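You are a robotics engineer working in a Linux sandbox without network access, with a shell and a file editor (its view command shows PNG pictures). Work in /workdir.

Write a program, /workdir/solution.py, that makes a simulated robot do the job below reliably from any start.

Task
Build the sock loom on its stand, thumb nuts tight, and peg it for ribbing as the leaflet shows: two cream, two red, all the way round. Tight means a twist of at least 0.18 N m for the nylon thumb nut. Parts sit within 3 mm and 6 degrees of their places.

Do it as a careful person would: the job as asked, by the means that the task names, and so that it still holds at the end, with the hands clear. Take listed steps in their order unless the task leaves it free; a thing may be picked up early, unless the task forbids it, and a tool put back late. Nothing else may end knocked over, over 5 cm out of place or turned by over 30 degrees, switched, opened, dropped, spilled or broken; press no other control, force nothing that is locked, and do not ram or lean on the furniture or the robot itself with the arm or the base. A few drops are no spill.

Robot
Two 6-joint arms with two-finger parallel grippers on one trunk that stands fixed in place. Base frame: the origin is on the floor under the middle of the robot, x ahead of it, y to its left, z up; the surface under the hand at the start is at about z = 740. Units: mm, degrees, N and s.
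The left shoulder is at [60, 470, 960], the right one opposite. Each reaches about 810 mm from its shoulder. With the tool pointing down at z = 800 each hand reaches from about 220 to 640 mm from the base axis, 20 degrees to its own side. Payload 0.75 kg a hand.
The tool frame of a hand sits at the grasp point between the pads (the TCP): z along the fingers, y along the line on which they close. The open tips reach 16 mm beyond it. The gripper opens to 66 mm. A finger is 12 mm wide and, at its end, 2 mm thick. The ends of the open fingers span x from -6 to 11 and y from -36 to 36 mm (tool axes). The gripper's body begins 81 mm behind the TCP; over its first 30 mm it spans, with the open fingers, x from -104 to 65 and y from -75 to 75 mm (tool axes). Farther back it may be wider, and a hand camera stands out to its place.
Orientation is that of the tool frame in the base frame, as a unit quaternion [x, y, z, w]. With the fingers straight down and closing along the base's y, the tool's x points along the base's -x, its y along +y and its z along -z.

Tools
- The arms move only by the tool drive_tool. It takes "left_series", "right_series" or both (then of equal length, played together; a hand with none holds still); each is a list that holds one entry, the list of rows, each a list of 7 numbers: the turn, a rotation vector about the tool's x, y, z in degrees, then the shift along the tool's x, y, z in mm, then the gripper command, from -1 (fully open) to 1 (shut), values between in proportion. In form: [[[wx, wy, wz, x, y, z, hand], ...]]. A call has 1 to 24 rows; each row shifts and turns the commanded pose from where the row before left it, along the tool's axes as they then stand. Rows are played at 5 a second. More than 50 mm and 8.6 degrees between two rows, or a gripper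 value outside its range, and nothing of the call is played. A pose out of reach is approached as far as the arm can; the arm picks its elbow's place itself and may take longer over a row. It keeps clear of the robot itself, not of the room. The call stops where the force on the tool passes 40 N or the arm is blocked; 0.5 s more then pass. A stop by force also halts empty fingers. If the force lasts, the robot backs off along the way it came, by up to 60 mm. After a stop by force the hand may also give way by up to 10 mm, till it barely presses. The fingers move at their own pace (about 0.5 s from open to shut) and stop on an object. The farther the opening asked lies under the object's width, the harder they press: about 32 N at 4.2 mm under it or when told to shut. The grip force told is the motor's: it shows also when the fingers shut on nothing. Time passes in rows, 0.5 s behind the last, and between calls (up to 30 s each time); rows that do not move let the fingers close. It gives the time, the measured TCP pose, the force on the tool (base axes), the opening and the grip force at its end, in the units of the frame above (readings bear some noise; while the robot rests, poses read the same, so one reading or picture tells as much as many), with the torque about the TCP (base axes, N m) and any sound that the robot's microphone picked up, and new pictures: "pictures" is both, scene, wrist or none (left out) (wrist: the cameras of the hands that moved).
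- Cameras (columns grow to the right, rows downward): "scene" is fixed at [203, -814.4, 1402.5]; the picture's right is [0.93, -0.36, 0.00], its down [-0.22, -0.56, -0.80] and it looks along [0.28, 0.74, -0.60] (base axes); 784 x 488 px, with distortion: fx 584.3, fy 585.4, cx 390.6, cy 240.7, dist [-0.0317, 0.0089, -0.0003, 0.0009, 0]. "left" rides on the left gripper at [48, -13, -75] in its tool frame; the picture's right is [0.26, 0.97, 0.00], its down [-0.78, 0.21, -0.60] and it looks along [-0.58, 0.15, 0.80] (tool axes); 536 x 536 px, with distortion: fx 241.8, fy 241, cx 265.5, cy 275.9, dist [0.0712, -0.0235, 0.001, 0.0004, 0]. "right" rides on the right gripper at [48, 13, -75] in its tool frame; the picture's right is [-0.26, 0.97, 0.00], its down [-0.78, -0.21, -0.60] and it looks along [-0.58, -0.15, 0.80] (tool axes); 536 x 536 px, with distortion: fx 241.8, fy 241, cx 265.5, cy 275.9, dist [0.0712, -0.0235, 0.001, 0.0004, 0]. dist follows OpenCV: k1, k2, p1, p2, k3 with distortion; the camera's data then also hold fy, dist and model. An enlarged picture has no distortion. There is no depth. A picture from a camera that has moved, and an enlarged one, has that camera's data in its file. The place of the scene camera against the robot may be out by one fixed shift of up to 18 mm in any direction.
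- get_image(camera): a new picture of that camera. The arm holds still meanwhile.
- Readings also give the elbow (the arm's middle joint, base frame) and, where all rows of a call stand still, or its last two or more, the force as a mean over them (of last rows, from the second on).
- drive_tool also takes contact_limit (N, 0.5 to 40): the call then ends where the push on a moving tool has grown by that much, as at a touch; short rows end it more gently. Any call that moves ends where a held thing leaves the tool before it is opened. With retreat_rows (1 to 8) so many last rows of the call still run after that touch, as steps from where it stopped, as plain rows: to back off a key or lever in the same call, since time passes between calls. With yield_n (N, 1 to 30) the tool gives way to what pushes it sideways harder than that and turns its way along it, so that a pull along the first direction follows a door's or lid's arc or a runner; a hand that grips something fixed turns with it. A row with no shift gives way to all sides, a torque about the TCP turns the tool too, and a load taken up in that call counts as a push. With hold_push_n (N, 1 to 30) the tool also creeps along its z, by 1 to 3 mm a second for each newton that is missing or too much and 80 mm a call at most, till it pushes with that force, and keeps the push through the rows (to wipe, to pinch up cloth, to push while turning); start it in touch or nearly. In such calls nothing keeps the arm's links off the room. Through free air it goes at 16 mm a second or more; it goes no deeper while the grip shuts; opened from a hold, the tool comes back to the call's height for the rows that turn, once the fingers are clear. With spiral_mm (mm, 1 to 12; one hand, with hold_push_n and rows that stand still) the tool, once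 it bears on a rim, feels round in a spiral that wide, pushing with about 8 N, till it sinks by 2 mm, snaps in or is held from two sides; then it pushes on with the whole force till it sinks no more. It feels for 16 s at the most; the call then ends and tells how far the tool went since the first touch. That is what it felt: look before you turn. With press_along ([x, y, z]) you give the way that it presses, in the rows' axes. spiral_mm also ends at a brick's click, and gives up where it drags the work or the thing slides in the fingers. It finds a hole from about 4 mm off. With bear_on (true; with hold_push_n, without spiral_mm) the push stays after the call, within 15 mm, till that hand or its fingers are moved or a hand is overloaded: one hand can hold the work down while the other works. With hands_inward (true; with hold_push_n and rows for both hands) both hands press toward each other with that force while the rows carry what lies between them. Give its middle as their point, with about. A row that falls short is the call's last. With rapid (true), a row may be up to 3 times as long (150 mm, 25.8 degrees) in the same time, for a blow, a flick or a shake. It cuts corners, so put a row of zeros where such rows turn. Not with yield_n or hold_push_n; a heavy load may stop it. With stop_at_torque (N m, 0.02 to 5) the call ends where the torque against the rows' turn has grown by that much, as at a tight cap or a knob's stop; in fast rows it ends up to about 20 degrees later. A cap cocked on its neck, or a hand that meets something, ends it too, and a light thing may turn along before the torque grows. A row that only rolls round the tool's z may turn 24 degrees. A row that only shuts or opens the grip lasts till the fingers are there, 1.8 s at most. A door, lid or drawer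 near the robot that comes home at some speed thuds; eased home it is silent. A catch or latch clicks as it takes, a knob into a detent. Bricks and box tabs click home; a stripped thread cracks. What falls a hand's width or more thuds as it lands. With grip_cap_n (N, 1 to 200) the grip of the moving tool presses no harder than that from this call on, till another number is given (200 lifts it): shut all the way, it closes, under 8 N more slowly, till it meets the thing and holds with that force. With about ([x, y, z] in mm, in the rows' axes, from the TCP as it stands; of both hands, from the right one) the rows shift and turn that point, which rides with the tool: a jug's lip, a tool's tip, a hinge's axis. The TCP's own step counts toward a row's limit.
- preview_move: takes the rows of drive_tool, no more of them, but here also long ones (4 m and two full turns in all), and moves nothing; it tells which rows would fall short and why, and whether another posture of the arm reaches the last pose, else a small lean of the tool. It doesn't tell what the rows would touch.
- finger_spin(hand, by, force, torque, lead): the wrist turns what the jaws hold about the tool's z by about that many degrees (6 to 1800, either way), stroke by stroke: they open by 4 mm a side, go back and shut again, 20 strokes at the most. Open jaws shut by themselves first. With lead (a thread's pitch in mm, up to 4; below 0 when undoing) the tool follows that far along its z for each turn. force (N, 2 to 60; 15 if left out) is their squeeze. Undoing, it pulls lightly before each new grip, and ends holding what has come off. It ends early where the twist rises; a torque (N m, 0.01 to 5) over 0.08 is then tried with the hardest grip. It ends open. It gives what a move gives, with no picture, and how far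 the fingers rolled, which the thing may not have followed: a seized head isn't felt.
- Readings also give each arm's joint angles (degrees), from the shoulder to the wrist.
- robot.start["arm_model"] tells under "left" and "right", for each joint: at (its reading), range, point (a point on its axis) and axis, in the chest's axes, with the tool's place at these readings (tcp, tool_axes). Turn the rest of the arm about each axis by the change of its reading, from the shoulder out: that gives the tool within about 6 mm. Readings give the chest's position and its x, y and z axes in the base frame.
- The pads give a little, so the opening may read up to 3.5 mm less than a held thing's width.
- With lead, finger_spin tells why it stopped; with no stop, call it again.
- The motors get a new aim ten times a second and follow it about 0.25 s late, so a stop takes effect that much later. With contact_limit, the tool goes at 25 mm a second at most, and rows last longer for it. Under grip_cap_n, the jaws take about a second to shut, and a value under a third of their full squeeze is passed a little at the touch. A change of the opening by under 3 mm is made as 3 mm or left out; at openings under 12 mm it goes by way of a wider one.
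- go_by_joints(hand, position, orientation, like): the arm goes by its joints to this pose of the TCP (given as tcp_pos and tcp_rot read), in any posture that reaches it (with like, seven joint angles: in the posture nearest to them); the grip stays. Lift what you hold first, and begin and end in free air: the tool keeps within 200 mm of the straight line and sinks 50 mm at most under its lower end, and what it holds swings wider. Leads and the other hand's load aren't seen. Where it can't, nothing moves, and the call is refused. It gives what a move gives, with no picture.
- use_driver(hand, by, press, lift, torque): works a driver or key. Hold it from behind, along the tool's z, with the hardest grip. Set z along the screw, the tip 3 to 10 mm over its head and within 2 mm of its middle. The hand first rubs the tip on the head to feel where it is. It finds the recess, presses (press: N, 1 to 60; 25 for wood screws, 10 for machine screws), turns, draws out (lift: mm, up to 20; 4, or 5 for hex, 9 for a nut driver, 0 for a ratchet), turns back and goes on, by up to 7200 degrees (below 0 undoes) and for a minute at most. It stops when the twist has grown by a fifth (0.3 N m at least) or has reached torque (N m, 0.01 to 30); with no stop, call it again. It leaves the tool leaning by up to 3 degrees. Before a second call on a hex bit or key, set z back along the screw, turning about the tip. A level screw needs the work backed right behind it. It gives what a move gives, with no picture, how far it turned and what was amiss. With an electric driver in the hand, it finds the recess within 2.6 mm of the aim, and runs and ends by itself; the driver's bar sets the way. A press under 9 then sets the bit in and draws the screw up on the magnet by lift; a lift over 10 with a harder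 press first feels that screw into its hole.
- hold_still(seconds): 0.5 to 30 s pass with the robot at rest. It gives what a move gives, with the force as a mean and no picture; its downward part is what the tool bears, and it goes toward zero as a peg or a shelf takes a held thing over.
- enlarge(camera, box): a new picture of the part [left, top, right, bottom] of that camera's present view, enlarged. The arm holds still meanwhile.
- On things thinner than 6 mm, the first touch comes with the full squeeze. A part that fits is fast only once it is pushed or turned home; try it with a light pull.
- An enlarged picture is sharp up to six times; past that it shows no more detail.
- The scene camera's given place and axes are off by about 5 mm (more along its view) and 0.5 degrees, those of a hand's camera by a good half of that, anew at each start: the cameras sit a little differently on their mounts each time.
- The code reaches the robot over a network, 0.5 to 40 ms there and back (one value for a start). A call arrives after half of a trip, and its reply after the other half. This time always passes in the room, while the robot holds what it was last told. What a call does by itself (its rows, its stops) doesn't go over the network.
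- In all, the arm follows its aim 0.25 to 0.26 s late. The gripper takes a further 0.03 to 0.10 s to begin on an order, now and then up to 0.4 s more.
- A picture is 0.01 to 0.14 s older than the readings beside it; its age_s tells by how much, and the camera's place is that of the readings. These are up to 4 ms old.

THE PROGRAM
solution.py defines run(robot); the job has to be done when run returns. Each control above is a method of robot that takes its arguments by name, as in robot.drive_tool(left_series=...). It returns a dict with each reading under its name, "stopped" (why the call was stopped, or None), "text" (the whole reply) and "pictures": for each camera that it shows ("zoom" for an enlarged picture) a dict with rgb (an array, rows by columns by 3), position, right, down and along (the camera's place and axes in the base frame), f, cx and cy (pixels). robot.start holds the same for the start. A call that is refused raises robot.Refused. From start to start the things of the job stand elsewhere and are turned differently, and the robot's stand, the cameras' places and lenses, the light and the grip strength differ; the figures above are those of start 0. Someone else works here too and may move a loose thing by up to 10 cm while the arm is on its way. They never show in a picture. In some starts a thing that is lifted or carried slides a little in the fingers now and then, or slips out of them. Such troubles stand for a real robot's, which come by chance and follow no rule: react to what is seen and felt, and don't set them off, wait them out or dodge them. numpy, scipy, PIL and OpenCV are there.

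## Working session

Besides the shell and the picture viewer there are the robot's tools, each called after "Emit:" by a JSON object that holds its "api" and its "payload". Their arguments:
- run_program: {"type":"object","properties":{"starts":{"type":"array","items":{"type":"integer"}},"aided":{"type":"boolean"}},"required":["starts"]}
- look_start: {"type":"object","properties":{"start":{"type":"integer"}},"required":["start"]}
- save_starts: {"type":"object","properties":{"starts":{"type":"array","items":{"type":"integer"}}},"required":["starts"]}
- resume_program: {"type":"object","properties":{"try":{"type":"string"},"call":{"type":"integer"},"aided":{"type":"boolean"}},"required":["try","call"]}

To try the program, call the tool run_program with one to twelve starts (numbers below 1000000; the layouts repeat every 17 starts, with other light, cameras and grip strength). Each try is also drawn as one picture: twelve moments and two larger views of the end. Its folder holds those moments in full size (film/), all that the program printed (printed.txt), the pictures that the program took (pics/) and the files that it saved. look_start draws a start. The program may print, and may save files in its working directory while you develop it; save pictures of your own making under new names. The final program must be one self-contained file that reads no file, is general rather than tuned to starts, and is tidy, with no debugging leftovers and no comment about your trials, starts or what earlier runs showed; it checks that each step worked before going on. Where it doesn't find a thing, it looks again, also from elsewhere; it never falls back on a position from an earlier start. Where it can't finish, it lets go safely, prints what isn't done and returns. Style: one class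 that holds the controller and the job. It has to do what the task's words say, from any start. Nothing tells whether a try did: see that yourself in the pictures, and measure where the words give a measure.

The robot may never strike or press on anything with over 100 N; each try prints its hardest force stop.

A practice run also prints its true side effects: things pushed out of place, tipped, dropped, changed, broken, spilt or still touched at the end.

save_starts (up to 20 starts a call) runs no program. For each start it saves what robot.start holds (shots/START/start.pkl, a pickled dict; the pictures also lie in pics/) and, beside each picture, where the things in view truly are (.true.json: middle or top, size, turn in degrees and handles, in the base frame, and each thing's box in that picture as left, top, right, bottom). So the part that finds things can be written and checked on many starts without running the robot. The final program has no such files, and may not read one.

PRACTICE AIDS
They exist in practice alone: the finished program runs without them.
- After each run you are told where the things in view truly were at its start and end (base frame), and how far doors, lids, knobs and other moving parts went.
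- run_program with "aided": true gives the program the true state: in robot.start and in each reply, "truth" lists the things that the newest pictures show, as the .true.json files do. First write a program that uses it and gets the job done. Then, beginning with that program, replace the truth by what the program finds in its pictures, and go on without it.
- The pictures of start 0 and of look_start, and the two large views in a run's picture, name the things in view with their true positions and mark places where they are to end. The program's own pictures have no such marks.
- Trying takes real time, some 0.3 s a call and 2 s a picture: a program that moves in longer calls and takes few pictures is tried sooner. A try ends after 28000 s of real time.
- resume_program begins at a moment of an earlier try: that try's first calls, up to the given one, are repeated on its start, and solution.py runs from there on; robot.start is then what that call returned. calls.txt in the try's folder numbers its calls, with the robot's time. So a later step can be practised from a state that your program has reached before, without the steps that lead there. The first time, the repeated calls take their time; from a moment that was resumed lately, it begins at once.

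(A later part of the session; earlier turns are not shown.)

```bash
cd /workdir; cat src/d_find.py src/e_plan.py
```

```text
# ---------------------------------------------------------------- finding the parts

MAP_AREA = (60, 860, -720, 760)
PLATFORM_EDGE, PLATFORM_TOP = 165, 950
HIGHEST_REST = MAT + 55
SURVEY_SLACK = 0.5


def tint(rgb):
    """Red and blue against green, which shade leaves alone."""
    tone = np.log(cv2.GaussianBlur(rgb.astype(np.float32), (0, 0), 0.8) + 6)
    return tone[..., ::2] - tone[..., 1:2]


def tints_at(view, points, others=()):
    """The tints, against the mat, of those points that the view shows."""
    pixels = project(view, points)[0]
    return sample(tint(view.rgb), pixels[None])[0, shown_points(view, points, pixels, others)] - view.mat_tint


def likeness(view, colour):
    """How like that colour each pixel is, from 0 to 1.  Pale is neither green, dark, nor as warm as the wood."""
    if colour not in view.likeness:
        red, blue = np.moveaxis(tint(view.rgb) - view.mat_tint, -1, 0)
        signs = [(red - 0.8) / 0.4] if colour == "red" else [
            (red + blue - 0.07) / 0.08, (view.wood_warmth - 0.02 - red + blue) / 0.08, (view.tone[..., 1] - 67) / 23]
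        view.likeness[colour] = np.float32(np.clip(signs, 0, 1).prod(0))
    return view.likeness[colour]


def in_colour(view, colour):
    """The view reduced to what has that colour and what has not."""
    return altered(view, tone=np.dstack([1 + 0.5 * cv2.GaussianBlur(likeness(view, colour), (0, 0), 1.2)] * 3))


def disc(radius):
    reach = np.arange(-int(radius), int(radius) + 1)
    return np.uint8(np.hypot(*np.meshgrid(reach, reach)) <= radius)


def cells(points):
    """The rows and columns of points on a height map, which has a cell for each mm."""
    low, high = np.array(MAP_AREA[::2]), np.array(MAP_AREA[1::2])
    index = (np.clip(points[..., :2], low, high - 1) - low + 0.5).astype(int)
    return index[..., 1], index[..., 0]


def ground_map(views, level, step=4):
    """The heights of the table, the mat and what stands around it, and the area in which parts may lie."""
    plans = [plan_view(view, tint(view.rgb) - view.mat_tint, MAP_AREA, level, step) for view in views]
    stack = np.ma.array([plan for plan, _ in plans], mask=[np.dstack([shown == 0] * 2) for _, shown in plans])
    colour = np.ma.median(stack, axis=0)
    shown, colour = ~colour.mask[..., 0], colour.filled(9)
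    green = cv2.morphologyEx(np.uint8((colour[..., 0] < 0.15) & (colour.sum(2) < 0.15)), cv2.MORPH_OPEN, disc(2))
    outlines = cv2.findContours(green, cv2.RETR_EXTERNAL, cv2.CHAIN_APPROX_NONE)[0]
    corners = cv2.boxPoints(cv2.minAreaRect(max(outlines, key=cv2.contourArea)))
    mat = cv2.fillConvexPoly(np.zeros_like(green), np.int32(corners.round()), 1)
    (front, right), (back, left) = corners.min(0), corners.max(0)
    table = np.median(colour[(cv2.dilate(mat, disc(7)) > cv2.dilate(mat, disc(2))) & shown], axis=0)
    foreign = np.uint8(shown & (mat == 0) & (np.linalg.norm(colour - table, axis=2) > 0.22))
    foreign[:, :int(front) + 12] = 0
    foreign = cv2.morphologyEx(cv2.morphologyEx(foreign, cv2.MORPH_OPEN, disc(4)), cv2.MORPH_CLOSE, disc(20))
    behind = np.cumsum(np.maximum.accumulate(foreign, axis=1), axis=1) * step
    beside = (np.arange(len(mat)) < right) | (np.arange(len(mat)) > left)
    tall = np.where(beside[:, None], 60 * foreign, np.minimum(2.2 * behind + 15 * (behind > 0), 260))
    heights = cv2.resize(np.float32(level - (MAT - TABLE) + tall), None, None, step, step, cv2.INTER_NEAREST)
    cv2.fillConvexPoly(heights, np.int32(corners * step), level)
    heights[:, :PLATFORM_EDGE - MAP_AREA[0]] = PLATFORM_TOP
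    area = step * np.array([front - 6, back + 30, right - 35, left + 35]) + np.repeat(MAP_AREA[::2], 2)
    return heights, area


def height_map(ground, parts):
    """The ground with the parts on it."""
    heights = np.zeros_like(ground)
    solids = [carried(part.pose, solid) for part in parts for solid in part.shape.solids]
    for solid in sorted(solids, key=lambda corners: corners[:, 2].max()):
        hull = cv2.convexHull(np.int32(np.transpose(cells(solid)[::-1])))
        cv2.fillConvexPoly(heights, hull, float(solid[:, 2].max()))
    return np.maximum(heights, ground)


def overlap(part, others):
    """Whether the part would share room with one of the others."""
    low, high = part.shape.boxes[0]
    spine = carried(part.pose, np.linspace(low, high, 30) * [0, part.shape.profile is None, 1])
    for other in others:
        local = carried(inv(other.pose), spine)[:, None]
        inside = (local > other.shape.boxes[:, 0] - [2, 2, -2]) & (local < other.shape.boxes[:, 1] + [2, 2, -2])
        if inside.all(2).sum() > 9:
            return True
    return False


def colour_map(views, colour, area, levels, step):
    """How much of the colour all views agree to see at those levels over each place."""
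    total, count = 0, 0
    for view in views:
        for level in levels:
            value, shown = plan_view(view, likeness(view, colour), area, level, step)
            total, count = total + value * shown, count + shown
    return total / np.maximum(count, 1.5 * len(levels))


def patch_scores(image, length, width, angle, step):
    """How well a rounded patch of that size stands out from what surrounds it."""
    half = int((length / 2 + 12) / step)
    x, y = np.meshgrid(*[np.arange(-half, half + 1) * step] * 2)
    along, across = np.tensordot(turn(2, -angle)[:2, :2], [x, y], 1)
    outside = np.hypot(np.maximum(abs(along) - (length - width) / 2, 0), across) - width / 2
    patch, rim = outside < -1, (outside > 3) & (outside < 9)
    return cv2.filter2D(image, -1, np.float32(patch / patch.sum() - rim / rim.sum()))


def round_candidates(shape, colour, views, area, heights, count, step=1.5):
    """Places where a round part of that colour may stand or lie, each with its score and the poses that it may have."""
    places = np.stack(np.meshgrid(np.arange(area[0], area[1], step), np.arange(area[2], area[3], step)), -1)
    floor, angles = heights[cells(places)], np.arange(0, 180, 10)
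    size, least, bands = (11, 0.25, ((36, 46, 52), (20, 28, 36))) if shape is PEG else (25, 0.35, ((14,),))
    for band in bands:
        standing = patch_scores(colour_map(views, colour, area, [floor + z for z in band], step), size, size, 0, step)
        for row, column, score in peaks(standing * (floor < HIGHEST_REST), count + 10, 10 / step):
            x, y = places[row, column]
            spot, levels = shift(x, y, floor[row, column]), np.unique(heights[cells(ring(x, y, 0, 14))].round())
            poses = list(shift(x, y, levels[levels < HIGHEST_REST]))
            if shape is NUT:
                poses += [spot @ turn(2, angle) @ NUT.lying for angle in range(0, 360, 30)]
            elif spot[2, 3] > MAT + TENON:
                poses += [shift(z=-TENON) @ spot]
            if score > least and poses:
                yield score, poses
    if shape is PEG:
        flat = colour_map(views, colour, area, [floor + 6], step)
        lying = np.array([patch_scores(flat, 46, 11, angle, step) for angle in angles])
        for row, column, score in peaks(lying.max(0) * (floor < HIGHEST_REST), count + 3, 14 / step):
            spot = shift(*places[row, column], floor[row, column]) @ turn(2, angles[lying[:, row, column].argmax()])
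            if score > 0.45:
                yield score - 0.2, [spot @ turn(2, end) @ shift(along) @ PEG.lying
                                    for end in (0, 180) for along in (-4, 2)]


def colour_share(part, views, others):
    """How much of the round part's body has its colour in the views."""
    marks = [(0, 0, z) for z in range(17, 51, 3)] if part.shape is PEG else ring(0, 0, 13, 8, 12)[:, :3]
    body, values = carried(part.pose, marks), []
    for view in views:
        pixels = project(view, body)[0]
        values += [sample(likeness(view, part.colour), pixels[None])[0, shown_points(view, body, pixels, others)]]
    values = np.concatenate(values)
    return values.mean() if len(values) else 0.0


def on_end(part):
    """Whether it is a round part with its axis upright, so that its heading means nothing."""
    return part.shape.profile is not None and bool(abs(part.pose[2, 2]) > 0.85)


def resting_fit(part, views, others, doubt=(4, 4, 1.5), reaches=(3, 2, 1, 0.7)):
    """Fits a part that rests on something level."""
    doubt = [*doubt, 0.7, 0.7, 0.01 if on_end(part) else 10]
    return fit(part.shape, part.pose, views, doubt, others, reaches, SURVEY_SLACK)


def nearby(parts, pose, distance):
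    return [part for part in parts if np.linalg.norm(part.pose[:2, 3] - pose[:2, 3]) < distance]


def find_wooden(shape, count, views, area, level, known):
    """Up to that many wooden parts of one shape that are not yet known."""
    found = []
    for floor in (level, level - (MAT - TABLE), level + 25):
        if len(found) < count:
            headings = np.arange(0, 180 if shape.half_turn else 360, 3.0)
            for pose, _ in wooden_candidates(shape, views, area, floor, 3 * count + 3, 2, headings):
                if len(found) < count and not overlap(make_part(shape, pose), known + found):
                    seen = fit(shape, pose, views, [5, 5, 3, 2, 2, 3], known + found, (4, 2.5, 1.5, 1), SURVEY_SLACK)
                    if seen.share > 0.78 and seen.count > 150:
                        found.append(make_part(shape, seen.pose))
    return found


def find_round(shape, colour, count, views, area, ground, known):
    """Up to that many pegs or nuts of one colour that are not yet known; where none shows well, the likeliest one."""
    heights, found = height_map(ground, [part for part in known if part.shape.profile is None]), []
    likeliest, its_margin = [], -0.14
    candidates = round_candidates(shape, colour, views, area, heights, count) if count else ()
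    for _, poses in sorted(candidates, key=lambda candidate: -candidate[0]):
        middle = carried(poses[0], shape.boxes[0]).mean(0)[None]
        close = [view for view in views if sample(view.free, project(view, middle)[0][None], cv2.INTER_NEAREST)[0, 0]]
        close = sorted(close, key=lambda view: np.linalg.norm(view.camera[:3, 3] - middle))[:8]
        others = nearby(known + found, poses[0], 170)
        poses = [pose for pose in poses if not overlap(make_part(shape, pose), others)]
        if len(found) < count and poses and len(close) > 1 and ground[cells(middle[0])] < MAT + 15:
            part, share = examine(make_part(shape, None, colour), poses, close, others)
            margin = share - (0.66 if on_end(part) else 0.73)
            if margin > its_margin and colour_share(part, close, others) > 0.25 and not overlap(part, others):
                if margin > 0:
                    found.append(part)
                else:
                    likeliest, its_margin = [part], margin
    return found or likeliest


def rested(shape, pose, rest):
    """The pose with the height and the lean of a pose in which the part rests."""
    middle = shift(*shape.boxes[0].mean(0))
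    return nudged(rest @ middle, change_between(rest @ middle, pose @ middle) * [1, 1, 0, 0, 0, 1]) @ inv(middle)


def examine(part, rests, views, others):
    """The round part in the likeliest of these resting poses, and the share of its edges that then show."""
    plain, fits = [in_colour(view, part.colour) for view in views], []
    poses = [resting_fit(altered(part, pose=rest), plain, others, (4, 4, 0.1), (7, 5, 3)).pose for rest in rests]
    for step in shift([0, 2, -2, 2, -2], [0, 2, 2, -2, -2]):
        rough = [resting_fit(altered(part, pose=step @ pose), views, others, reaches=(2.5, 1.5)) for pose in poses]
        best = np.argmax([seen.share for seen in rough])
        fits.append(resting_fit(altered(part, pose=rough[best].pose), views, others, (3, 3, 3)))
        fits[-1].pose = rested(part.shape, fits[-1].pose, rests[best])
        if fits[-1].share > (0.78 if part.shape is PEG else 0.88):
            break
    return altered(part, pose=best_of(fits).pose), best_of(fits).share


def best_of(fits):
    return max(fits, key=lambda seen: seen.share)


def best_fit(shape, starts, views, doubt, others=(), slack=0.001, toll=0.0):
    """The best fit from several starting poses, less a toll for each mm from the first; a good one ends the search."""
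    fits, merits = [], []
    for start in starts:
        fits.append(fit(shape, start, views, doubt, others, (4, 2.5, 1.5, 1, 0.7), slack))
        merits.append(fits[-1].share - toll * np.linalg.norm((fits[-1].pose - starts[0])[:3, 3]))
        if max(merits) > 0.85 - 6 * toll:
            break
    return fits[np.argmax(merits)]


def locate(part, views, others, doubt, slack=0.001):
    """Finds a resting part again, up to some mm from where it was."""
    starts = [shift(x, y) @ part.pose
              for x, y in ((0, 0), (5, 0), (-5, 0), (0, 5), (0, -5), (6, 6), (-6, 6), (6, -6), (-6, -6))]
    doubt = (*doubt[:5], 0.01) if on_end(part) else doubt
    return best_fit(part.shape, starts, views, doubt, nearby(others, part.pose, 250), slack, toll=0.015)


def locate_leaning(part, view, others):
    """Finds a round part that may lean, lie askew or stand higher or lower than was thought."""
    middle = shift(*part.shape.boxes[0].mean(0))
    changes = np.diag([5, 5, 6, 15, 15, 15])[np.array([True] * 5 + [not on_end(part)])]
    starts = [nudged(part.pose @ middle, change) @ inv(middle) for change in (np.zeros(6), *changes, *-changes)]
    plain, doubt = in_colour(view, part.colour), (4, 4, 3, 8, 8, 0.01 if on_end(part) else 8)
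    starts += [fit(part.shape, start, [plain], (4, 4, 0.1, 0.1, 0.1, 0.1), others, (7, 5, 3)).pose for start in starts]
    return best_fit(part.shape, starts, [view], doubt, others, toll=0.008)


def other_way_up(pose, view, others):
    """Fits a nut on end the other way up, with its disc or its whole height where it is at that pose."""
    starts = [pose @ shift(z=height) @ turn(1, 180) for height in (21, 16)]
    return best_fit(NUT, starts, [view], (3, 3, 3, 0.7, 0.7, 0.01), others)


def lowest(shape, pose):
    return carried(pose, shape.solids[0])[:, 2].min()


def ways_to_rest(nut):
    """The nut as it would be at the same place if it stood, stood upside down, or lay."""
    spot = shift(*carried(nut.pose, NUT.boxes[0]).mean(0)[:2], lowest(NUT, nut.pose))
    ways = (np.eye(4), NUT_FLIPPED, *turn(2, np.arange(0, 360, 60)) @ NUT.lying)
    return [altered(nut, pose=spot @ way) for way in ways]


def upside_down(pose):
    return pose[2, 2] < -0.85


def holes_show(pose, view, others):
    """Whether a rail's holes and ends show at that pose; its long edges would fit as well if it had slid along."""
    marks = altered(RAIL, edges=RAIL.edges[abs(RAIL.edges[:, 4]) < 0.999])
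    return fit(marks, pose, [view], (0.3, 0.3, 0.3, 0.05, 0.05, 0.05), others, (1, 0.7)).share > 0.6


def recognise(part, view, others):
    """Finds a loose part again from close by, whichever way it rests; gives the pose and how well it fits.

    From above, a nut that is upside down shows all edges of an upright one too, and its collar but faintly.
    So it is favoured, and the more if it was seen to be upside down before.
    """
    sight = view.camera[:3, 3] - part.pose[:3, 3]
    known = upside_down(part.pose) and sight[2] > 0.95 * np.linalg.norm(sight)

    def merit(seen):
        favour = 0.3 * (seen.share > 0.55) if known else 0.14 * (seen.share > 0.73)
        rise = abs(lowest(part.shape, seen.pose) - lowest(part.shape, part.pose))
        return seen.share + favour * upside_down(seen.pose) - 0.012 * max(rise - 6, 0)

    others = nearby(others, part.pose, 250)
    fits = [locate(part, [view], others, (4, 4, 2.5, 0.7, 0.7, 5))]
    likely = [] if part.shape.profile is None else [part]
    if part.shape is NUT and on_end(part):
        fits += [] if known else [other_way_up(fits[0].pose, view, others)]
        likely.append(altered(part, pose=part.pose @ NUT_FLIPPED))
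    for guesses, enough in ((likely, 0.82), (ways_to_rest(part) if part.shape is NUT else [], 0.72)):
        best = max(map(merit, fits))
        if best < enough:
            fresh = [locate_leaning(guess, view, others) for guess in guesses]
            fits += [seen for seen in fresh if merit(seen) > best + 0.05
                     and colour_share(altered(part, pose=seen.pose), [view], others) > 0.25]
    best = max(fits, key=merit)
    return best.pose, merit(best) * (part.shape is not RAIL or holes_show(best.pose, view, others))

# ---------------------------------------------------------------- choosing grips

HOVER = 60.0
MOVE_COST, LAST_RESORT = 8.0, 60.0
MARGINS, MARGIN_COSTS = (1.5, 3, 5, 8), np.array([np.inf, LAST_RESORT, 9, 3.5, 1, 0])


def grip(height, tilt, cost=0.0, along=0.0, yaw=0.0, tip=6.5, slant=0.0):
    """The tool's pose in a part's frame, with the pads' point that lies tip mm from their ends at that height."""
    spot = shift(0, along, height) @ turn(1, slant)
    return spot @ turn(2, yaw) @ turn(1, -tilt) @ DOWN @ shift(-3.5, 0, tip - 15.5), cost


def slanted(tools):
    """Whether the pads meet the part askew.  Such a grip reaches farther, but only serves to fetch the part nearer."""
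    return abs(tools[..., 2, 1]) > 0.1


def handling(shape, width, gap, entry, past_rim, spins, grips):
    """Adds to a shape how it is held: its width between the pads, the room that the open pads leave, how high over
    its seat it meets the first rim and at what height it is past that, the turns that leave it alike, and its grips."""
    shape.width, shape.opening, shape.spins = width, width + 2 * gap, turn(2, spins)
    shape.entry, shape.past_rim = entry, past_rim
    shape.grips, shape.grip_costs = (np.array(column) for column in zip(*grips))


TILTS, ROUND = (0, 15, 30, 45), np.arange(0, 360, 10)
SLANTS = list(product((-20, -10, 10, 20), (-20, 0, 20)))
handling(BAR, 44, 7, 7, 4, [0],
         [grip(20, sign * tilt, abs(along) / 20, along, yaw)
          for tilt in TILTS for sign in (1, -1) for along in (-14, 0, 14) for yaw in (90, -90)]
         + [grip(17, tilt, 30, along, yaw, 3, slant)
            for slant, tilt in SLANTS for along in (-14, 0, 14) for yaw in (90, -90)])
handling(RAIL, 22, 5, 29, 23, [0, 180],
         [grip(11, sign * tilt, abs(along) / 20 + 30 * (abs(along) > 64), along, 90)
          for tilt in TILTS for sign in (1, -1) for along in range(-96, 97, 16)]
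         + [grip(12, tilt, 30 + abs(along) / 20, along, 90, 3, slant)
            for slant, tilt in SLANTS for along in range(-64, 65, 16)])
handling(PEG, 14, 4, 14, 8, ROUND,
         [grip(height, tilt, cost) for tilt in TILTS for height, cost in ((41, 0), (47, 1.5))]
         + [grip(42, 45, 1.5, tip=3)]
         + [grip(height, sign * tilt, cost + abs(tilt - 90) / 45, tip=4.5 - abs(tilt - 90) / 30)
            for tilt in range(60, 136, 15) for sign in (1, -1) for height, cost in ((31, 1), (20, 4), (43, 4))])
handling(NUT, 25, 5, 9, 6, ROUND,
         [grip(11.5, tilt) for tilt in TILTS] + [grip(10.5, sign * tilt) for tilt in (65, 90) for sign in (1, -1)]
         + [grip(7.5, tilt, tip=4) for tilt in (-120, 120, -135, 135, 180)])


def lattice(low, high, step=12):
    ticks = [np.linspace(a, b, 2 + int((b - a) / step)) for a, b in zip(low, high)]
    return np.stack(np.meshgrid(*ticks), -1).reshape(-1, 3)


GRIPPER_BODY = np.vstack([lattice((-22, -77, -108), (22, 77, -81)), lattice((46, -26, -99), (68, 26, -77)),
                          lattice((-98, -22, -125), (-46, 22, -106)), lattice((-106, -22, -150), (-60, 22, -131), 24),
                          lattice((-32, -32, -240), (32, 32, -120), 40)])


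def gripper_points(width):
    """Points all over the gripper, in the tool's frame."""
    levels = finger_corners(width)[0].reshape(4, 4, 3)
    finger = np.vstack([lattice(*corners[[0, 3]], 8)[::2] for a, b in zip(levels, levels[1:])
                        for corners in np.linspace(a, b, 6, endpoint=False)])
    return np.vstack([finger, finger * [1, -1, 1], GRIPPER_BODY])


def swollen(heights):
    """The height map shrunk a little, for grips of last resort, and widened by each of the margins."""
    return [cv2.erode(heights, disc(3)) - 3] + [cv2.dilate(heights, disc(margin)) for margin in MARGINS]


def headroom(heights, points):
    return points[..., 2] - heights[cells(points)]


def posture_cost(hand, tools):
    """How awkward these poses of the tool are for the arm; infinite where it can't take them."""
    q = backward(hand, tools)
    fine = np.all((q > [-160, -90, 26, -100, 12, -160]) & (q < [160, 64, 165, 100, 118, 160]), -1)
    stretch = np.maximum(45 - q[..., 2], 0) / 8 + np.maximum(q[..., 1] - 58, 0) / 2
    return np.where(fine, stretch + abs(q[..., 3]) / 60 + abs(q[..., 5]) / 120, np.inf)


def grip_costs(shape, pose, maps):
    """What it costs to hold a part at that pose, by hand, grip and spin."""
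    tools = pose @ shape.spins @ shape.grips[:, None]
    tilt, sideways = np.degrees(np.arccos(np.clip(-tools[..., 2, 2], -1, 1))), abs(tools[..., 2, 1])
    cost = np.array([np.maximum(posture_cost(hand, tools), posture_cost(hand, shift(z=HOVER) @ tools))
                     for hand in SIDE])
    cost += np.where((tilt < 52) & (sideways < 0.38), (tilt / 28) ** 2 + 10 * sideways, np.inf)
    reached = np.isfinite(cost).any(0)
    local = gripper_points(shape.opening)
    points, spare = carried(tools[reached], local), np.interp(-local[:, 2], (-10, 80), (0, 5))
    margins = sum((headroom(heights, points) > spare).all(1) for heights in maps)
    over_floor = (points[..., 2] - spare).min(1) - lowest(shape, pose)
    cost[:, reached] += MARGIN_COSTS[np.select([over_floor > -1, over_floor > -3], [margins, margins > 0])]
    return cost + shape.grip_costs[:, None] / 2


def grip_choices(shape, pose, maps, stroke=0):
    """The least cost and the best spin by hand and grip, such that the part can be turned by stroke steps of spin."""
    cost = grip_costs(shape, pose, maps)
    cost = np.max([np.roll(cost, step, 2) for step in range(stroke + 1)], 0)
    return cost.min(2), cost.argmin(2)


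def stroke_lengths(cost):
    """By how many degrees a nut can be turned clockwise from each spin of each grip."""
    free = np.array([np.roll(cost < LAST_RESORT, step, -1) for step in range(29)])
    return 10 * (np.logical_and.accumulate(free).sum(0) - 1)


def cheapest_move(part, here, seat, there, extra=0.0):
    """The best move between two sets of grip choices: its cost, its hand, and its grip at both ends."""
    shape, total = part.shape, here[0] + there[0]
    best = np.unravel_index(total.argmin(), total.shape)
    return SimpleNamespace(part=part, seat=seat, cost=total[best] + MOVE_COST + extra, hand=list(SIDE)[best[0]],
                           take=shape.spins[here[1][best]] @ shape.grips[best[1]],
                           leave=shape.spins[there[1][best]] @ shape.grips[best[1]])


def first_move(parts, seat, rests, maps_without):
    """The first move of the cheapest way to bring one of the parts to the seat, with two rests at the most."""
    shape, maps = seat.shape, maps_without(parts)
    there = grip_choices(shape, seat.pose, maps, 6 * (shape is NUT))
    there[0][:, slanted(shape.grips)] = np.inf
    heres = [(part, grip_choices(shape, part.pose, maps_without([part]))) for part in parts]
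    moves = [cheapest_move(part, here, seat, there) for part, here in heres]
    if min(move.cost for move in moves) > 2 * MOVE_COST + 4 and rests:
        maps = maps_without([])
        between = [grip_choices(shape, rest.pose, maps) for rest in rests]
        tolls = np.array([rest.cost for rest in rests])
        costs = np.array([choices[0].ravel() for choices in between])
        once = (costs + there[0].ravel()).min(1) + MOVE_COST + tolls
        twice = (costs + (costs + once[:, None]).min(0)).min(1) + MOVE_COST + tolls
        moves += [cheapest_move(part, here, rest, choices, onward) for part, here in heres
                  for rest, choices, onward in zip(rests, between, np.minimum(once, twice))]
    return min(moves, key=lambda move: move.cost)
```

```bash
cd /workdir; cat src/k_class.py; cat src/y_run.py
```

```text
# ---------------------------------------------------------------- the robot and the job

OPEN = 66.0
PITCH = 1.0
RUNNING_TWIST, MOST_RUNNING_TWIST = 0.11, 0.2
SNUG_TWIST, TIGHT_TWIST = 0.14, 0.28
MOST_MOVES, MOST_TROUBLES = 70, 14
SAG = np.array([0, -1.3, -0.5, 0, 0, 0])
FRICTION = np.array([0.28, 0.75, 0.35, 0.1, 0.1, 0.15])
WHOLE_VIEW, TOP_HALVES = (70, 0, 466, 396), ((0, 0, 290, 290), (246, 0, 536, 290))
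CALIBRATION_LOOKS = ((0, 20, 0, 340), (0, 20, 70, 290), (50, 30, 0, 280), (0, 40, 0, 320),
                     (-50, 30, 0, 280), (0, 20, -70, 290), (0, 15, 0, 190))
SURVEY_LOOKS = ((-130, 400, 0), (-20, 400, 5), (80, 400, 15), (170, 400, 25),
                (170, 130, 25), (80, 130, 15), (-20, 130, 5), (-130, 130, 0))


class Trouble(Exception):
    """A step did not work."""


def make_seat(shape, place, hosts=(), colour=None):
    """A part's place in the loom, in the stand's frame; once filled it stands for that part."""
    return SimpleNamespace(shape=shape, place=place, hosts=hosts, colour=colour, pose=None, play=np.zeros(2),
                           in_loom=True, filled=False, turned=0, tight=False)


def leaflet_steps():
    """The seats of each step: bars, rails, nuts, cream pegs, red pegs."""
    bars = {y: make_seat(BAR, shift(0, 70 * y, 18) @ turn(2, -90 * y)) for y in (1, -1)}
    rails = {x: make_seat(RAIL, shift(36 * x, 0, 28), list(bars.values())) for x in (1, -1)}
    nuts = [make_seat(NUT, shift(36 * x, 76 * y, 48), [bars[y]], "pale") for x in rails for y in bars]
    pegs = [[make_seat(PEG, shift(36 * x, along * y, 34), [rails[x]], colour) for x in rails for along in (12, 36)]
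            + [make_seat(PEG, shift(12 * x, -58 * y, 33), [bars[-y]], colour) for x in rails]
            for colour, y in (("pale", 1), ("red", -1))]
    return [list(bars.values()), list(rails.values()), nuts, *pegs]


class LoomBuilder:
    def __init__(self, robot):
        self.robot = robot
        self.mishaps = (Trouble, robot.Refused, ValueError, cv2.error)
        self.readings = robot.start
        self.aim = {hand: read_pose(robot.start, hand) for hand in SIDE}
        self.stated_mount = {hand: inv(self.aim[hand]) @ camera_pose(robot.start["pictures"][hand]) for hand in SIDE}
        self.lens = {hand: [robot.start["pictures"][hand][key] for key in ("f", "cx", "cy")] for hand in SIDE}
        self.mount = dict(self.stated_mount)
        self.offset = {hand: np.zeros(6) for hand in SIDE}
        self.sag = {hand: SAG for hand in SIDE}
        self.opening = {hand: OPEN for hand in SIDE}
        self.mat_tint = {hand: np.zeros(2, np.float32) for hand in SIDE}
        self.wood_warmth = 0.33
        self.adrift, self.parked, self.busy = set(SIDE), set(), "left"
        self.stand, self.holder, self.held = make_part(STAND, None), None, None
        self.steps = leaflet_steps()
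        self.loose, self.sightings = [], []
        self.ground = np.full((MAP_AREA[3] - MAP_AREA[2], MAP_AREA[1] - MAP_AREA[0]), MAT, np.float32)
        self.area, self.surveys = None, 0

    # ------------------------------------------------------------ what is where

    def seats(self):
        return [seat for step in self.steps for seat in step]

    def loom(self):
        """The stand and the parts that are in place on it."""
        return [self.stand] + [seat for seat in self.seats() if seat.filled]

    def things(self, but=()):
        """All parts that are known to lie on the table."""
        return [part for part in self.loom() + [self.holder] + self.loose
                if part is not None and part.pose is not None and not any(part is other for other in but)]

    def place_loom(self, pose):
        """Takes the stand to be at this pose, and lays out the seats on it, each off by the play of its hosts."""
        self.stand.pose = pose
        for seat in self.seats():
            if seat.hosts and not (seat.filled and seat.shape is RAIL):
                seat.play = np.mean([host.play for host in seat.hosts], 0)
            seat.pose = pose @ shift(*seat.play) @ seat.place

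    # ------------------------------------------------------------ moving

    def joints(self, hand):
        """The true joint angles."""
        return read_joints(self.readings, hand) + self.offset[hand]

    def tool(self, hand):
        """The true pose of the tool."""
        return forward(hand, self.joints(hand))[0]

    def aimed(self, hand):
        """The true joint angles that the motors aim at."""
        return backward(hand, self.aim[hand]) + self.offset[hand]

    def play(self, hand, path, **options):
        """Aims the motors at the joint angles of the path, a row for each step."""
        rows, last, stops = [], self.aim[hand], np.array([self.aimed(hand), *path]) - self.offset[hand]
        if not np.isfinite(stops).all():
            raise Trouble("a pose is out of reach")
        for a, b in zip(stops, stops[1:]):
            step = change_between(last, forward(hand, b)[0])
            count = 1 + int(max(np.linalg.norm(step[:3]) / 46, np.linalg.norm(step[3:]) / 8))
            for pose in forward(hand, np.linspace(a, b, count + 1)[1:])[0]:
                step = change_between(np.eye(4), inv(last) @ pose)
                rows.append(([*step[3:].tolist(), *step[:3].tolist(), 1 - self.opening[hand] / 33], pose))
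                last = pose
        self.parked.discard(hand)
        self.busy = hand
        for first in range(0, len(rows), 24):
            batch = rows[first:first + 24]
            self.readings = self.robot.drive_tool(**{hand + "_series": [[row for row, _ in batch]]}, **options)
            self.aim[hand] = batch[-1][1]
            if self.readings["stopped"]:
                self.aim[hand] = read_pose(self.readings, hand)
                self.adrift.add(hand)
                raise Trouble(self.readings["stopped"])

    def follow(self, hand, path, learn=0.7):
        """Takes the joints along the path, allowing for their sag and friction, and learns the sag anew."""
        way, aims = np.zeros(6), []
        for before, q in zip([self.joints(hand), *path], path):
            way = np.where(abs(q - before) > 0.1 / len(path), np.sign(q - before), way)
            aims.append(q + self.sag[hand] + FRICTION * way)
        self.play(hand, aims)
        sag = self.sag[hand] + learn * np.array([1, 1, 1, 0.5, 0.5, 0.5]) * (path[-1] - self.joints(hand))
        self.sag[hand] = np.clip(sag, SAG - 2, SAG + 2)

    def slide(self, hand, pose, pace=8.0, learn=0.7):
        """Moves the tool straight to the pose, at up to pace mm a row."""
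        start = self.tool(hand)
        change = change_between(start, pose)
        count = int(np.ceil(max(np.linalg.norm(change[:3]) / pace, np.linalg.norm(change[3:]) / 5))) + 1
        stride = np.minimum(np.arange(count)[::-1] + 1, 2)
        self.follow(hand, backward(hand, np.array([nudged(start, change * done)
                                                   for done in np.cumsum(stride) / stride.sum()])), learn)

    def anchor(self, hand):
        """Gives the motors an aim outright, since the sum of many rows strays from what it should be."""
        self.sag[hand], self.aim[hand] = SAG, forward(hand, self.joints(hand) + SAG - self.offset[hand])[0]
        self.readings = self.robot.go_by_joints(
            hand=hand, position=self.aim[hand][:3, 3].tolist(), like=list(self.readings[hand + "_joint angles"]),
            orientation=Rotation.from_matrix(self.aim[hand][:3, :3]).as_quat().tolist())
        self.adrift.remove(hand)

    def clearance(self, hand):
        """A test of whether the gripper and what it holds are well clear of everything at given poses."""
        points = gripper_points(self.readings[hand + "_width"])
        if self.held:
            points = np.vstack([points, carried(self.held.pose, lattice(*self.held.shape.boxes[0]))])
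        heights = cv2.dilate(height_map(self.ground, self.things()), np.ones((25, 25)))
        return lambda poses: headroom(heights, carried(poses, points)).min() > 15

    def travel(self, hand, goal):
        """Moves by the joints to those angles, high enough to clear everything, with the other arm out of the way."""
        if not np.isfinite(goal).all():
            raise Trouble("a pose is out of reach")
        if hand in self.adrift:
            self.anchor(hand)
        start, clear = self.joints(hand), self.clearance(hand)
        for lift in range(0, 31, 2):
            ends = np.array([start, goal]) - [0, lift, 0, 0, 0, 0]
            if clear(forward(hand, np.linspace(*ends, 40))[0]):
                break
        else:
            raise Trouble("there is no free way")
        legs = [np.linspace(a, b, 20, endpoint=False) for a, b in zip([start, *ends], [*ends, goal])]
        fine = np.vstack(legs + [goal])
        poses = forward(hand, fine)[0]
        steps = change_between(poses[:-1], poses[1:])
        rows = [np.linalg.norm(steps[:, :3], axis=1) / np.repeat([20, 32 if self.held else 42, 20], 20),
                np.linalg.norm(steps[:, 3:], axis=1) / 7, abs(np.diff(fine[:, :3], axis=0)).max(1) / 6]
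        done = np.r_[0, np.cumsum(np.max(rows, 0) + 1e-9)]
        stride = np.r_[1, [2] * int(done[-1]), 1, 0.5, 0]
        marks = np.cumsum(stride) / stride.sum() * done[-1]
        self.follow(hand, np.transpose([np.interp(marks, done, joint) for joint in fine.T]))

    def park(self, hand):
        if hand not in self.parked:
            side = SIDE[hand]
            self.travel(hand, backward(hand, shift(330, -470 * side, 1010) @ turn(2, 10 * side) @ DOWN))
            self.parked.add(hand)

    def reach(self, hand, pose):
        """Brings the tool to the pose, after parking the other arm."""
        self.park("left" if hand == "right" else "right")
        self.travel(hand, backward(hand, pose))

    def set_opening(self, hand, opening):
        if opening != self.opening[hand]:
            self.opening[hand] = opening
            self.play(hand, [self.aimed(hand)])

    def rise(self, hand, height=HOVER):
        """Lifts the tool straight up, as far as the arm reaches."""
        for lift in np.linspace(height, 0, 7):
            pose = shift(z=lift) @ self.tool(hand)
            if backward(hand, pose)[2] > 16:
                return self.slide(hand, pose, 10, 0.3)

    # ------------------------------------------------------------ looking

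    def look(self, hand, box):
        picture = self.robot.enlarge(camera=hand, box=[int(edge) for edge in box])["pictures"]["zoom"]
        tool = self.tool(hand)
        view = make_view(picture, tool @ self.mount[hand], tool, self.readings[hand + "_width"])
        return altered(view, hand=hand, motors=read_joints(self.readings, hand),
                       mat_tint=self.mat_tint[hand], wood_warmth=self.wood_warmth)

    def look_at(self, hand, parts, margin):
        """A view of the parts and that many mm around them."""
        f, *centre = self.lens[hand]
        around = [[-margin, -margin, 0], [margin, margin, 0]]
        points = np.vstack([carried(part.pose, lattice(*(part.shape.boxes[0] + around), 300)) for part in parts])
        pixels = project(SimpleNamespace(camera=self.tool(hand) @ self.mount[hand], f=f, centre=centre), points)[0]
        low, high = np.clip([pixels.min(0) - 8, pixels.max(0) + 8], 0, 536)
        size = max(*(high - low), 120)
        corner = np.clip((low + high - size) / 2, 0, 536 - size)
        return self.look(hand, [*corner, *(corner + size)])

    def face(self, hand, spot, bearing, tilt, roll, distance, low=11):
        """Brings the camera to that distance from the spot, which it then sees clear of the fingers."""
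        for more in range(0, 40, 3):
            pose = (shift(*spot) @ turn(2, bearing) @ turn(1, -tilt - more) @ DOWN @ turn(2, roll)
                    @ shift(*(turn(1, -low)[:3, 2] * -distance - self.mount[hand][:3, 3])))
            if np.isfinite(posture_cost(hand, pose)):
                self.reach(hand, pose)
                return True
        return False

    def find_stand(self, view, area):
        """The stand's pose in a view whose camera may be some degrees off, or None."""
        plain, doubt, fits = against_mat(view), [20, 20, 10, 3, 3, 5], []
        for pose, _ in wooden_candidates(STAND, [plain], area, MAT, 5, step=4, headings=np.arange(-45, 46, 3.0)):
            pose = fit(STAND, pose, [plain], doubt, reaches=(25, 20, 15, 10, 6, 3)).pose
            fits.append(fit(STAND, pose, [view], doubt, reaches=(2.5, 2, 1.5, 1, 1)))
        best = max(fits, key=lambda result: result.share * (result.count > 250))
        return best.pose if best.share > 0.75 and best.count > 250 else None

    def calibrate(self):
        """Finds the stand and, from views of it, the errors of the joints and the cameras, and the mat's tint."""
        for hand, side in SIDE.items():
            for x, y in ((435, 20), (500, 20), (370, 20), (435, 150), (435, -110)) * 2:
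                self.face(hand, (x, y, MAT), 0, 5, -15 * side, 400)
                place = self.find_stand(self.look(hand, (0, 0, 536, 536)), (200, 700, -300, 340))
                if place is not None:
                    break
            else:
                raise Trouble("the stand is not to be seen")
            x, y, _ = place[:3, 3]
            self.stand.pose = shift(x, y, MAT) @ turn(2, heading(place))
            outward, tints = np.degrees(np.arctan2(y - SHOULDER[hand][1], x - SHOULDER[hand][0])), []
            for swing, tilt, roll, distance in CALIBRATION_LOOKS:
                if self.face(hand, (x, y, MAT + 20), outward + swing, tilt, roll, distance):
                    view = self.look(hand, WHOLE_VIEW)
                    pose = self.find_stand(view, (x - 200, x + 200, y - 220, y + 220))
                    if pose is not None:
                        self.note_sighting(view, self.stand, pose)
                        tints.append(view.mat_tint + tints_at(view, carried(pose, frame(112, -130, 130, 0)[:, :3])))
            if len(tints) < 3:
                raise Trouble("the stand is seen too seldom")
            self.mat_tint[hand] = np.median(np.vstack(tints), axis=0)
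        self.adjust([self.stand])

    def learn_table(self):
        """Maps the table, sharpens the calibration on the wooden parts, and takes stock."""
        views, level = self.survey_views(), self.stand.pose[2, 3]
        area, wood = ground_map(views, level)[1], [self.stand]
        for shape, count in ((RAIL, 2), (BAR, 2), (HOLDER, 1)):
            wood += find_wooden(shape, count, views, area, level, wood)
        spots = [carried(part.pose, [(8, y, part.shape.level) for y in (-68, -56, -20, 0, 20, 56, 68)])
                 for part in wood[1:] if part.shape is not HOLDER]
        warmth = [tints_at(view, points) @ [1, -1] for view in views for points in spots]
        self.wood_warmth = np.median(np.concatenate([[self.wood_warmth], *warmth]))
        self.loose = wood[1:]
        for view, part in product(views, wood):
            self.note_sighting(view, part, part.pose)
        self.adjust(wood)
        self.sightings = []
        for view in views:
            view.camera = forward(view.hand, view.motors + self.offset[view.hand])[0] @ self.mount[view.hand]
            view.wood_warmth = self.wood_warmth
        self.ground, self.area = ground_map(views, self.stand.pose[2, 3])
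        self.take_stock(views)

    def note_sighting(self, view, part, start):
        """Keeps a part's pose as one picture tells it, with the weight that this deserves."""
        seen = fit(part.shape, start, [view], [5, 5, 5, 2, 2, 2], self.things(but=[part]), (3, 2, 1, 1))
        if seen.share > 0.75 and seen.count > 100:
            spread = 4 * inv(seen.information + 1e-3 * np.eye(6)) + np.diag(np.repeat([0.35, 0.08], 3) ** 2)
            self.sightings.append(SimpleNamespace(hand=view.hand, motors=view.motors, part=part,
                                                  pose=inv(view.camera) @ seen.pose,
                                                  weight=np.linalg.cholesky(inv(spread)).T))

    def adjust(self, parts):
        """Finds the joints' offsets, the cameras' mounts and the parts' places that suit all sightings."""
        doubt = np.r_[[1.5, 1.5, 1.5, 3, 2, 5, 3, 3, 3, 0.4, 0.4, 0.4] * 2, [50, 50, 0.5, 10] * len(parts)]

        def unpack(x):
            arms = {hand: (x[12 * i:][:6], nudged(self.stated_mount[hand], x[12 * i + 6:][:6]))
                    for i, hand in enumerate(SIDE)}
            return arms, [shift(dx, dy, MAT + dz) @ shift(*part.pose[:2, 3]) @ turn(2, heading(part.pose) + spin)
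                          for part, (dx, dy, dz, spin) in zip(parts, x[24:].reshape(-1, 4))]

        def misses(x):
            arms, poses = unpack(x)
            found = [x / doubt]
            for hand, (offset, mount) in arms.items():
                seen = [s for s in self.sightings if s.hand == hand]
                told = forward(hand, np.array([s.motors for s in seen]) + offset)[0] @ mount @ [s.pose for s in seen]
                truly = np.array([poses[[id(part) for part in parts].index(id(s.part))] for s in seen])
                found.append(([s.weight for s in seen] @ change_between(truly, told)[..., None]).ravel())
            return np.concatenate(found)

        x = least_squares(misses, np.zeros(len(doubt)), loss="soft_l1").x
        arms, poses = unpack(least_squares(misses, x, loss="cauchy", f_scale=2).x)
        for hand, (offset, mount) in arms.items():
            self.offset[hand], self.mount[hand] = offset, mount
        for part, pose in zip(parts, poses):
            part.pose = pose

    def survey_views(self):
        """Pictures of the whole table, taken from other places each time."""
        x, y, _ = self.stand.pose[:3, 3]
        further, wider = ((0, 0), (30, 70), (-40, -50))[self.surveys % 3]
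        self.surveys += 1
        views = []
        for (hand, side), (ahead, aside, tilt) in product(SIDE.items(), SURVEY_LOOKS):
            if self.face(hand, (x + ahead + further, y - side * (aside + wider), MAT), 0, tilt, -15 * side, 330, low=2):
                views += [self.look(hand, box) for box in TOP_HALVES]
        return views

    def loom_wood(self):
        """The wooden parts of the loom, and the same joined into one."""
        wood = [part for part in self.loom() if part.shape.profile is None]
        return wood, make_part(joined(wood), self.stand.pose)

    def find_loom(self, views):
        """Finds the loom again, even if it has been moved."""
        whole, doubt = self.loom_wood()[1], (5, 5, 2, 0.3, 0.3, 3)
        seen = locate(whole, views, [], doubt, SURVEY_SLACK)
        if seen.share < 0.6:
            starts = wooden_candidates(STAND, views, self.area, whole.pose[2, 3], 4, 3, np.arange(-60, 61, 3.0))
            moved = best_fit(whole.shape, [pose for pose, _ in starts], views, doubt, slack=SURVEY_SLACK)
            seen = best_of([seen, moved])
        if seen.share < 0.5:
            raise Trouble("the loom is not to be seen")
        self.place_loom(levelled(seen.pose))

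    def inspect(self, seat, views, slack=0.001):
        """Sees whether a part sits in the seat, or a nut on its stud; gives the fit."""
        shape, others = seat.shape, nearby(self.things(but=[seat]), seat.pose, 250)
        starts = shift(z=(0, 3.5, 7) if shape is NUT else (0, 5, 10)) @ seat.pose
        doubt = (0.6, 0.6, 4, 2, 2, 0.01) if on_end(seat) else (2, 2, 3, 2, 2, 2)
        seen = best_fit(shape, starts, views, doubt, others, slack)
        marks = shape.solids[0] * ([0, 0, 1] if on_end(seat) else [1, 1, 0])
        off = carried(seen.pose, marks) - carried(seat.pose, marks)
        to_fill, to_stay = (0.55, 0.45) if on_end(seat) else (0.7, 0.55)
        screwed_down = seat.tight or (not on_end(seat) and any(other.tight for other in self.seats()))
        seat.filled = screwed_down or bool(
            seen.share > (to_stay if seat.filled else to_fill) and np.linalg.norm(off[:, :2], axis=1).max() < 5
            and -4.5 < off[:, 2].mean() < (NUT.entry + 1.5 if shape is NUT else 3.2) and np.ptp(off[:, 2]) < 6)
        return seen

    def take_stock(self, views):
        """Finds where the loom is, which of its seats are filled, and where the loose parts are."""
        self.holder, self.loose = None, []
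        self.find_loom(views)
        for step in self.steps:
            for seat in step:
                self.inspect(seat, views, SURVEY_SLACK)
            if not any(seat.filled for seat in step):
                break
        level = self.ground[cells(self.stand.pose[:3, 3])]
        self.holder = next(iter(find_wooden(HOLDER, 1, views, self.area, level, self.things())), None)
        for shape, colour in ((RAIL, None), (BAR, None), (PEG, "red"), (PEG, "pale"), (NUT, "pale")):
            count = sum(seat.shape is shape and seat.colour == colour and not seat.filled for seat in self.seats())
            if colour:
                self.loose += find_round(shape, colour, count, views, self.area, self.ground, self.things())
            else:
                self.loose += find_wooden(shape, count, views, self.area, level, self.things())

    def telling(self, view, hiding):
        """How many points of the loom's edges the view has to tie it down by, in the weakest direction."""
        wood, whole = self.loom_wood()
        others = hiding + nearby(self.things(but=wood), whole.pose, 250)
        normals = visible_edges(view, whole.shape, whole.pose, others)[2]
        return np.linalg.eigvalsh(normals.T @ normals)[0]

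    def misfit(self, view, part, hiding):
        """How far beside its place a wooden part of the loom shows, in the stand's x and y; NaN if it doesn't show."""
        others = hiding + self.things(but=[part])
        seen = fit(part.shape, part.pose, [view], (0.5, 0.5, 0.1, 0.1, 0.1, 0.3), others, (1.5, 1, 0.7))
        shows = seen.share > 0.6 and seen.count > 25
        return (inv(self.stand.pose) @ (seen.pose - part.pose))[:2, 3] * (1 if shows else np.nan)

    def measure_loom(self, view, seat, hiding):
        """Brings the loom's pose and the play of its parts up to date, so that the seat is just where it shows."""
        if self.telling(view, hiding) < 55:
            return
        wood, whole = self.loom_wood()
        seen = locate(whole, [view], hiding + self.things(but=wood), (3, 3, 2, 0.5, 0.5, 1.5))
        if seen.share < 0.5:
            raise Trouble("the loom is not where it was")
        self.place_loom(seen.pose)
        misfits, remainder = [self.misfit(view, part, hiding) for part in wood], np.zeros(2)
        for part, misfit in zip(wood[1:], misfits[1:]):
            before, part.play = part.play, np.clip(part.play + 0.4 * np.nan_to_num(misfit - misfits[0]), -1.5, 1.5)
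            if any(part is host for host in seat.hosts):
                remainder += np.nan_to_num(misfit + before - part.play) / len(seat.hosts)
        pivot = shift(*seat.place[:3, 3])
        self.place_loom(levelled(seen.pose @ shift(*remainder) @ pivot) @ inv(pivot))

    def measure_held(self, hand, view):
        """Brings the held part's pose in the tool's frame up to date, from all views of it since it last slid."""
        held, view = self.held, altered(view, camera=self.mount[hand], free=view.between)
        swing, least = (2, 0.6) if held.shape.profile is None else (6, 0.45)
        starts = [shift(3.5, 0, 9) @ turn(1, angle * swing) @ shift(x - 3.5, 0, z - 9) @ held.pose
                  for angle in (0, 2, -2, 4, -4) for x, z in ((0, 0), (0, 5), (4, 0), (-4, 0))]
        doubt = (2, 0.7, 2, 1, swing / 2, 1)
        seen = best_fit(held.shape, starts, [view], doubt)
        unmoved = fit(held.shape, held.pose, [view], doubt, reaches=(1.5, 1, 0.7))
        if held.views and unmoved.share > seen.share - 0.08:
            seen = unmoved
        before, depth = project(view, carried(held.pose, held.shape.boxes[0]))
        now = project(view, carried(seen.pose, held.shape.boxes[0]))[0]
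        if seen.share > 0.6 and (np.linalg.norm(now - before, axis=1) * depth / view.f).max() > 1.5:
            held.pose, held.views = seen.pose, []
        held.views = held.views[-3:] + [view]
        seen = fit(held.shape, held.pose, held.views, doubt, reaches=(1.5, 1, 0.7, 0.5))
        if seen.share < least:
            raise Trouble(f"the {held.shape.name} is not as it should be in the fingers")
        held.pose = seen.pose



def run(robot):
    LoomBuilder(robot).build()
```

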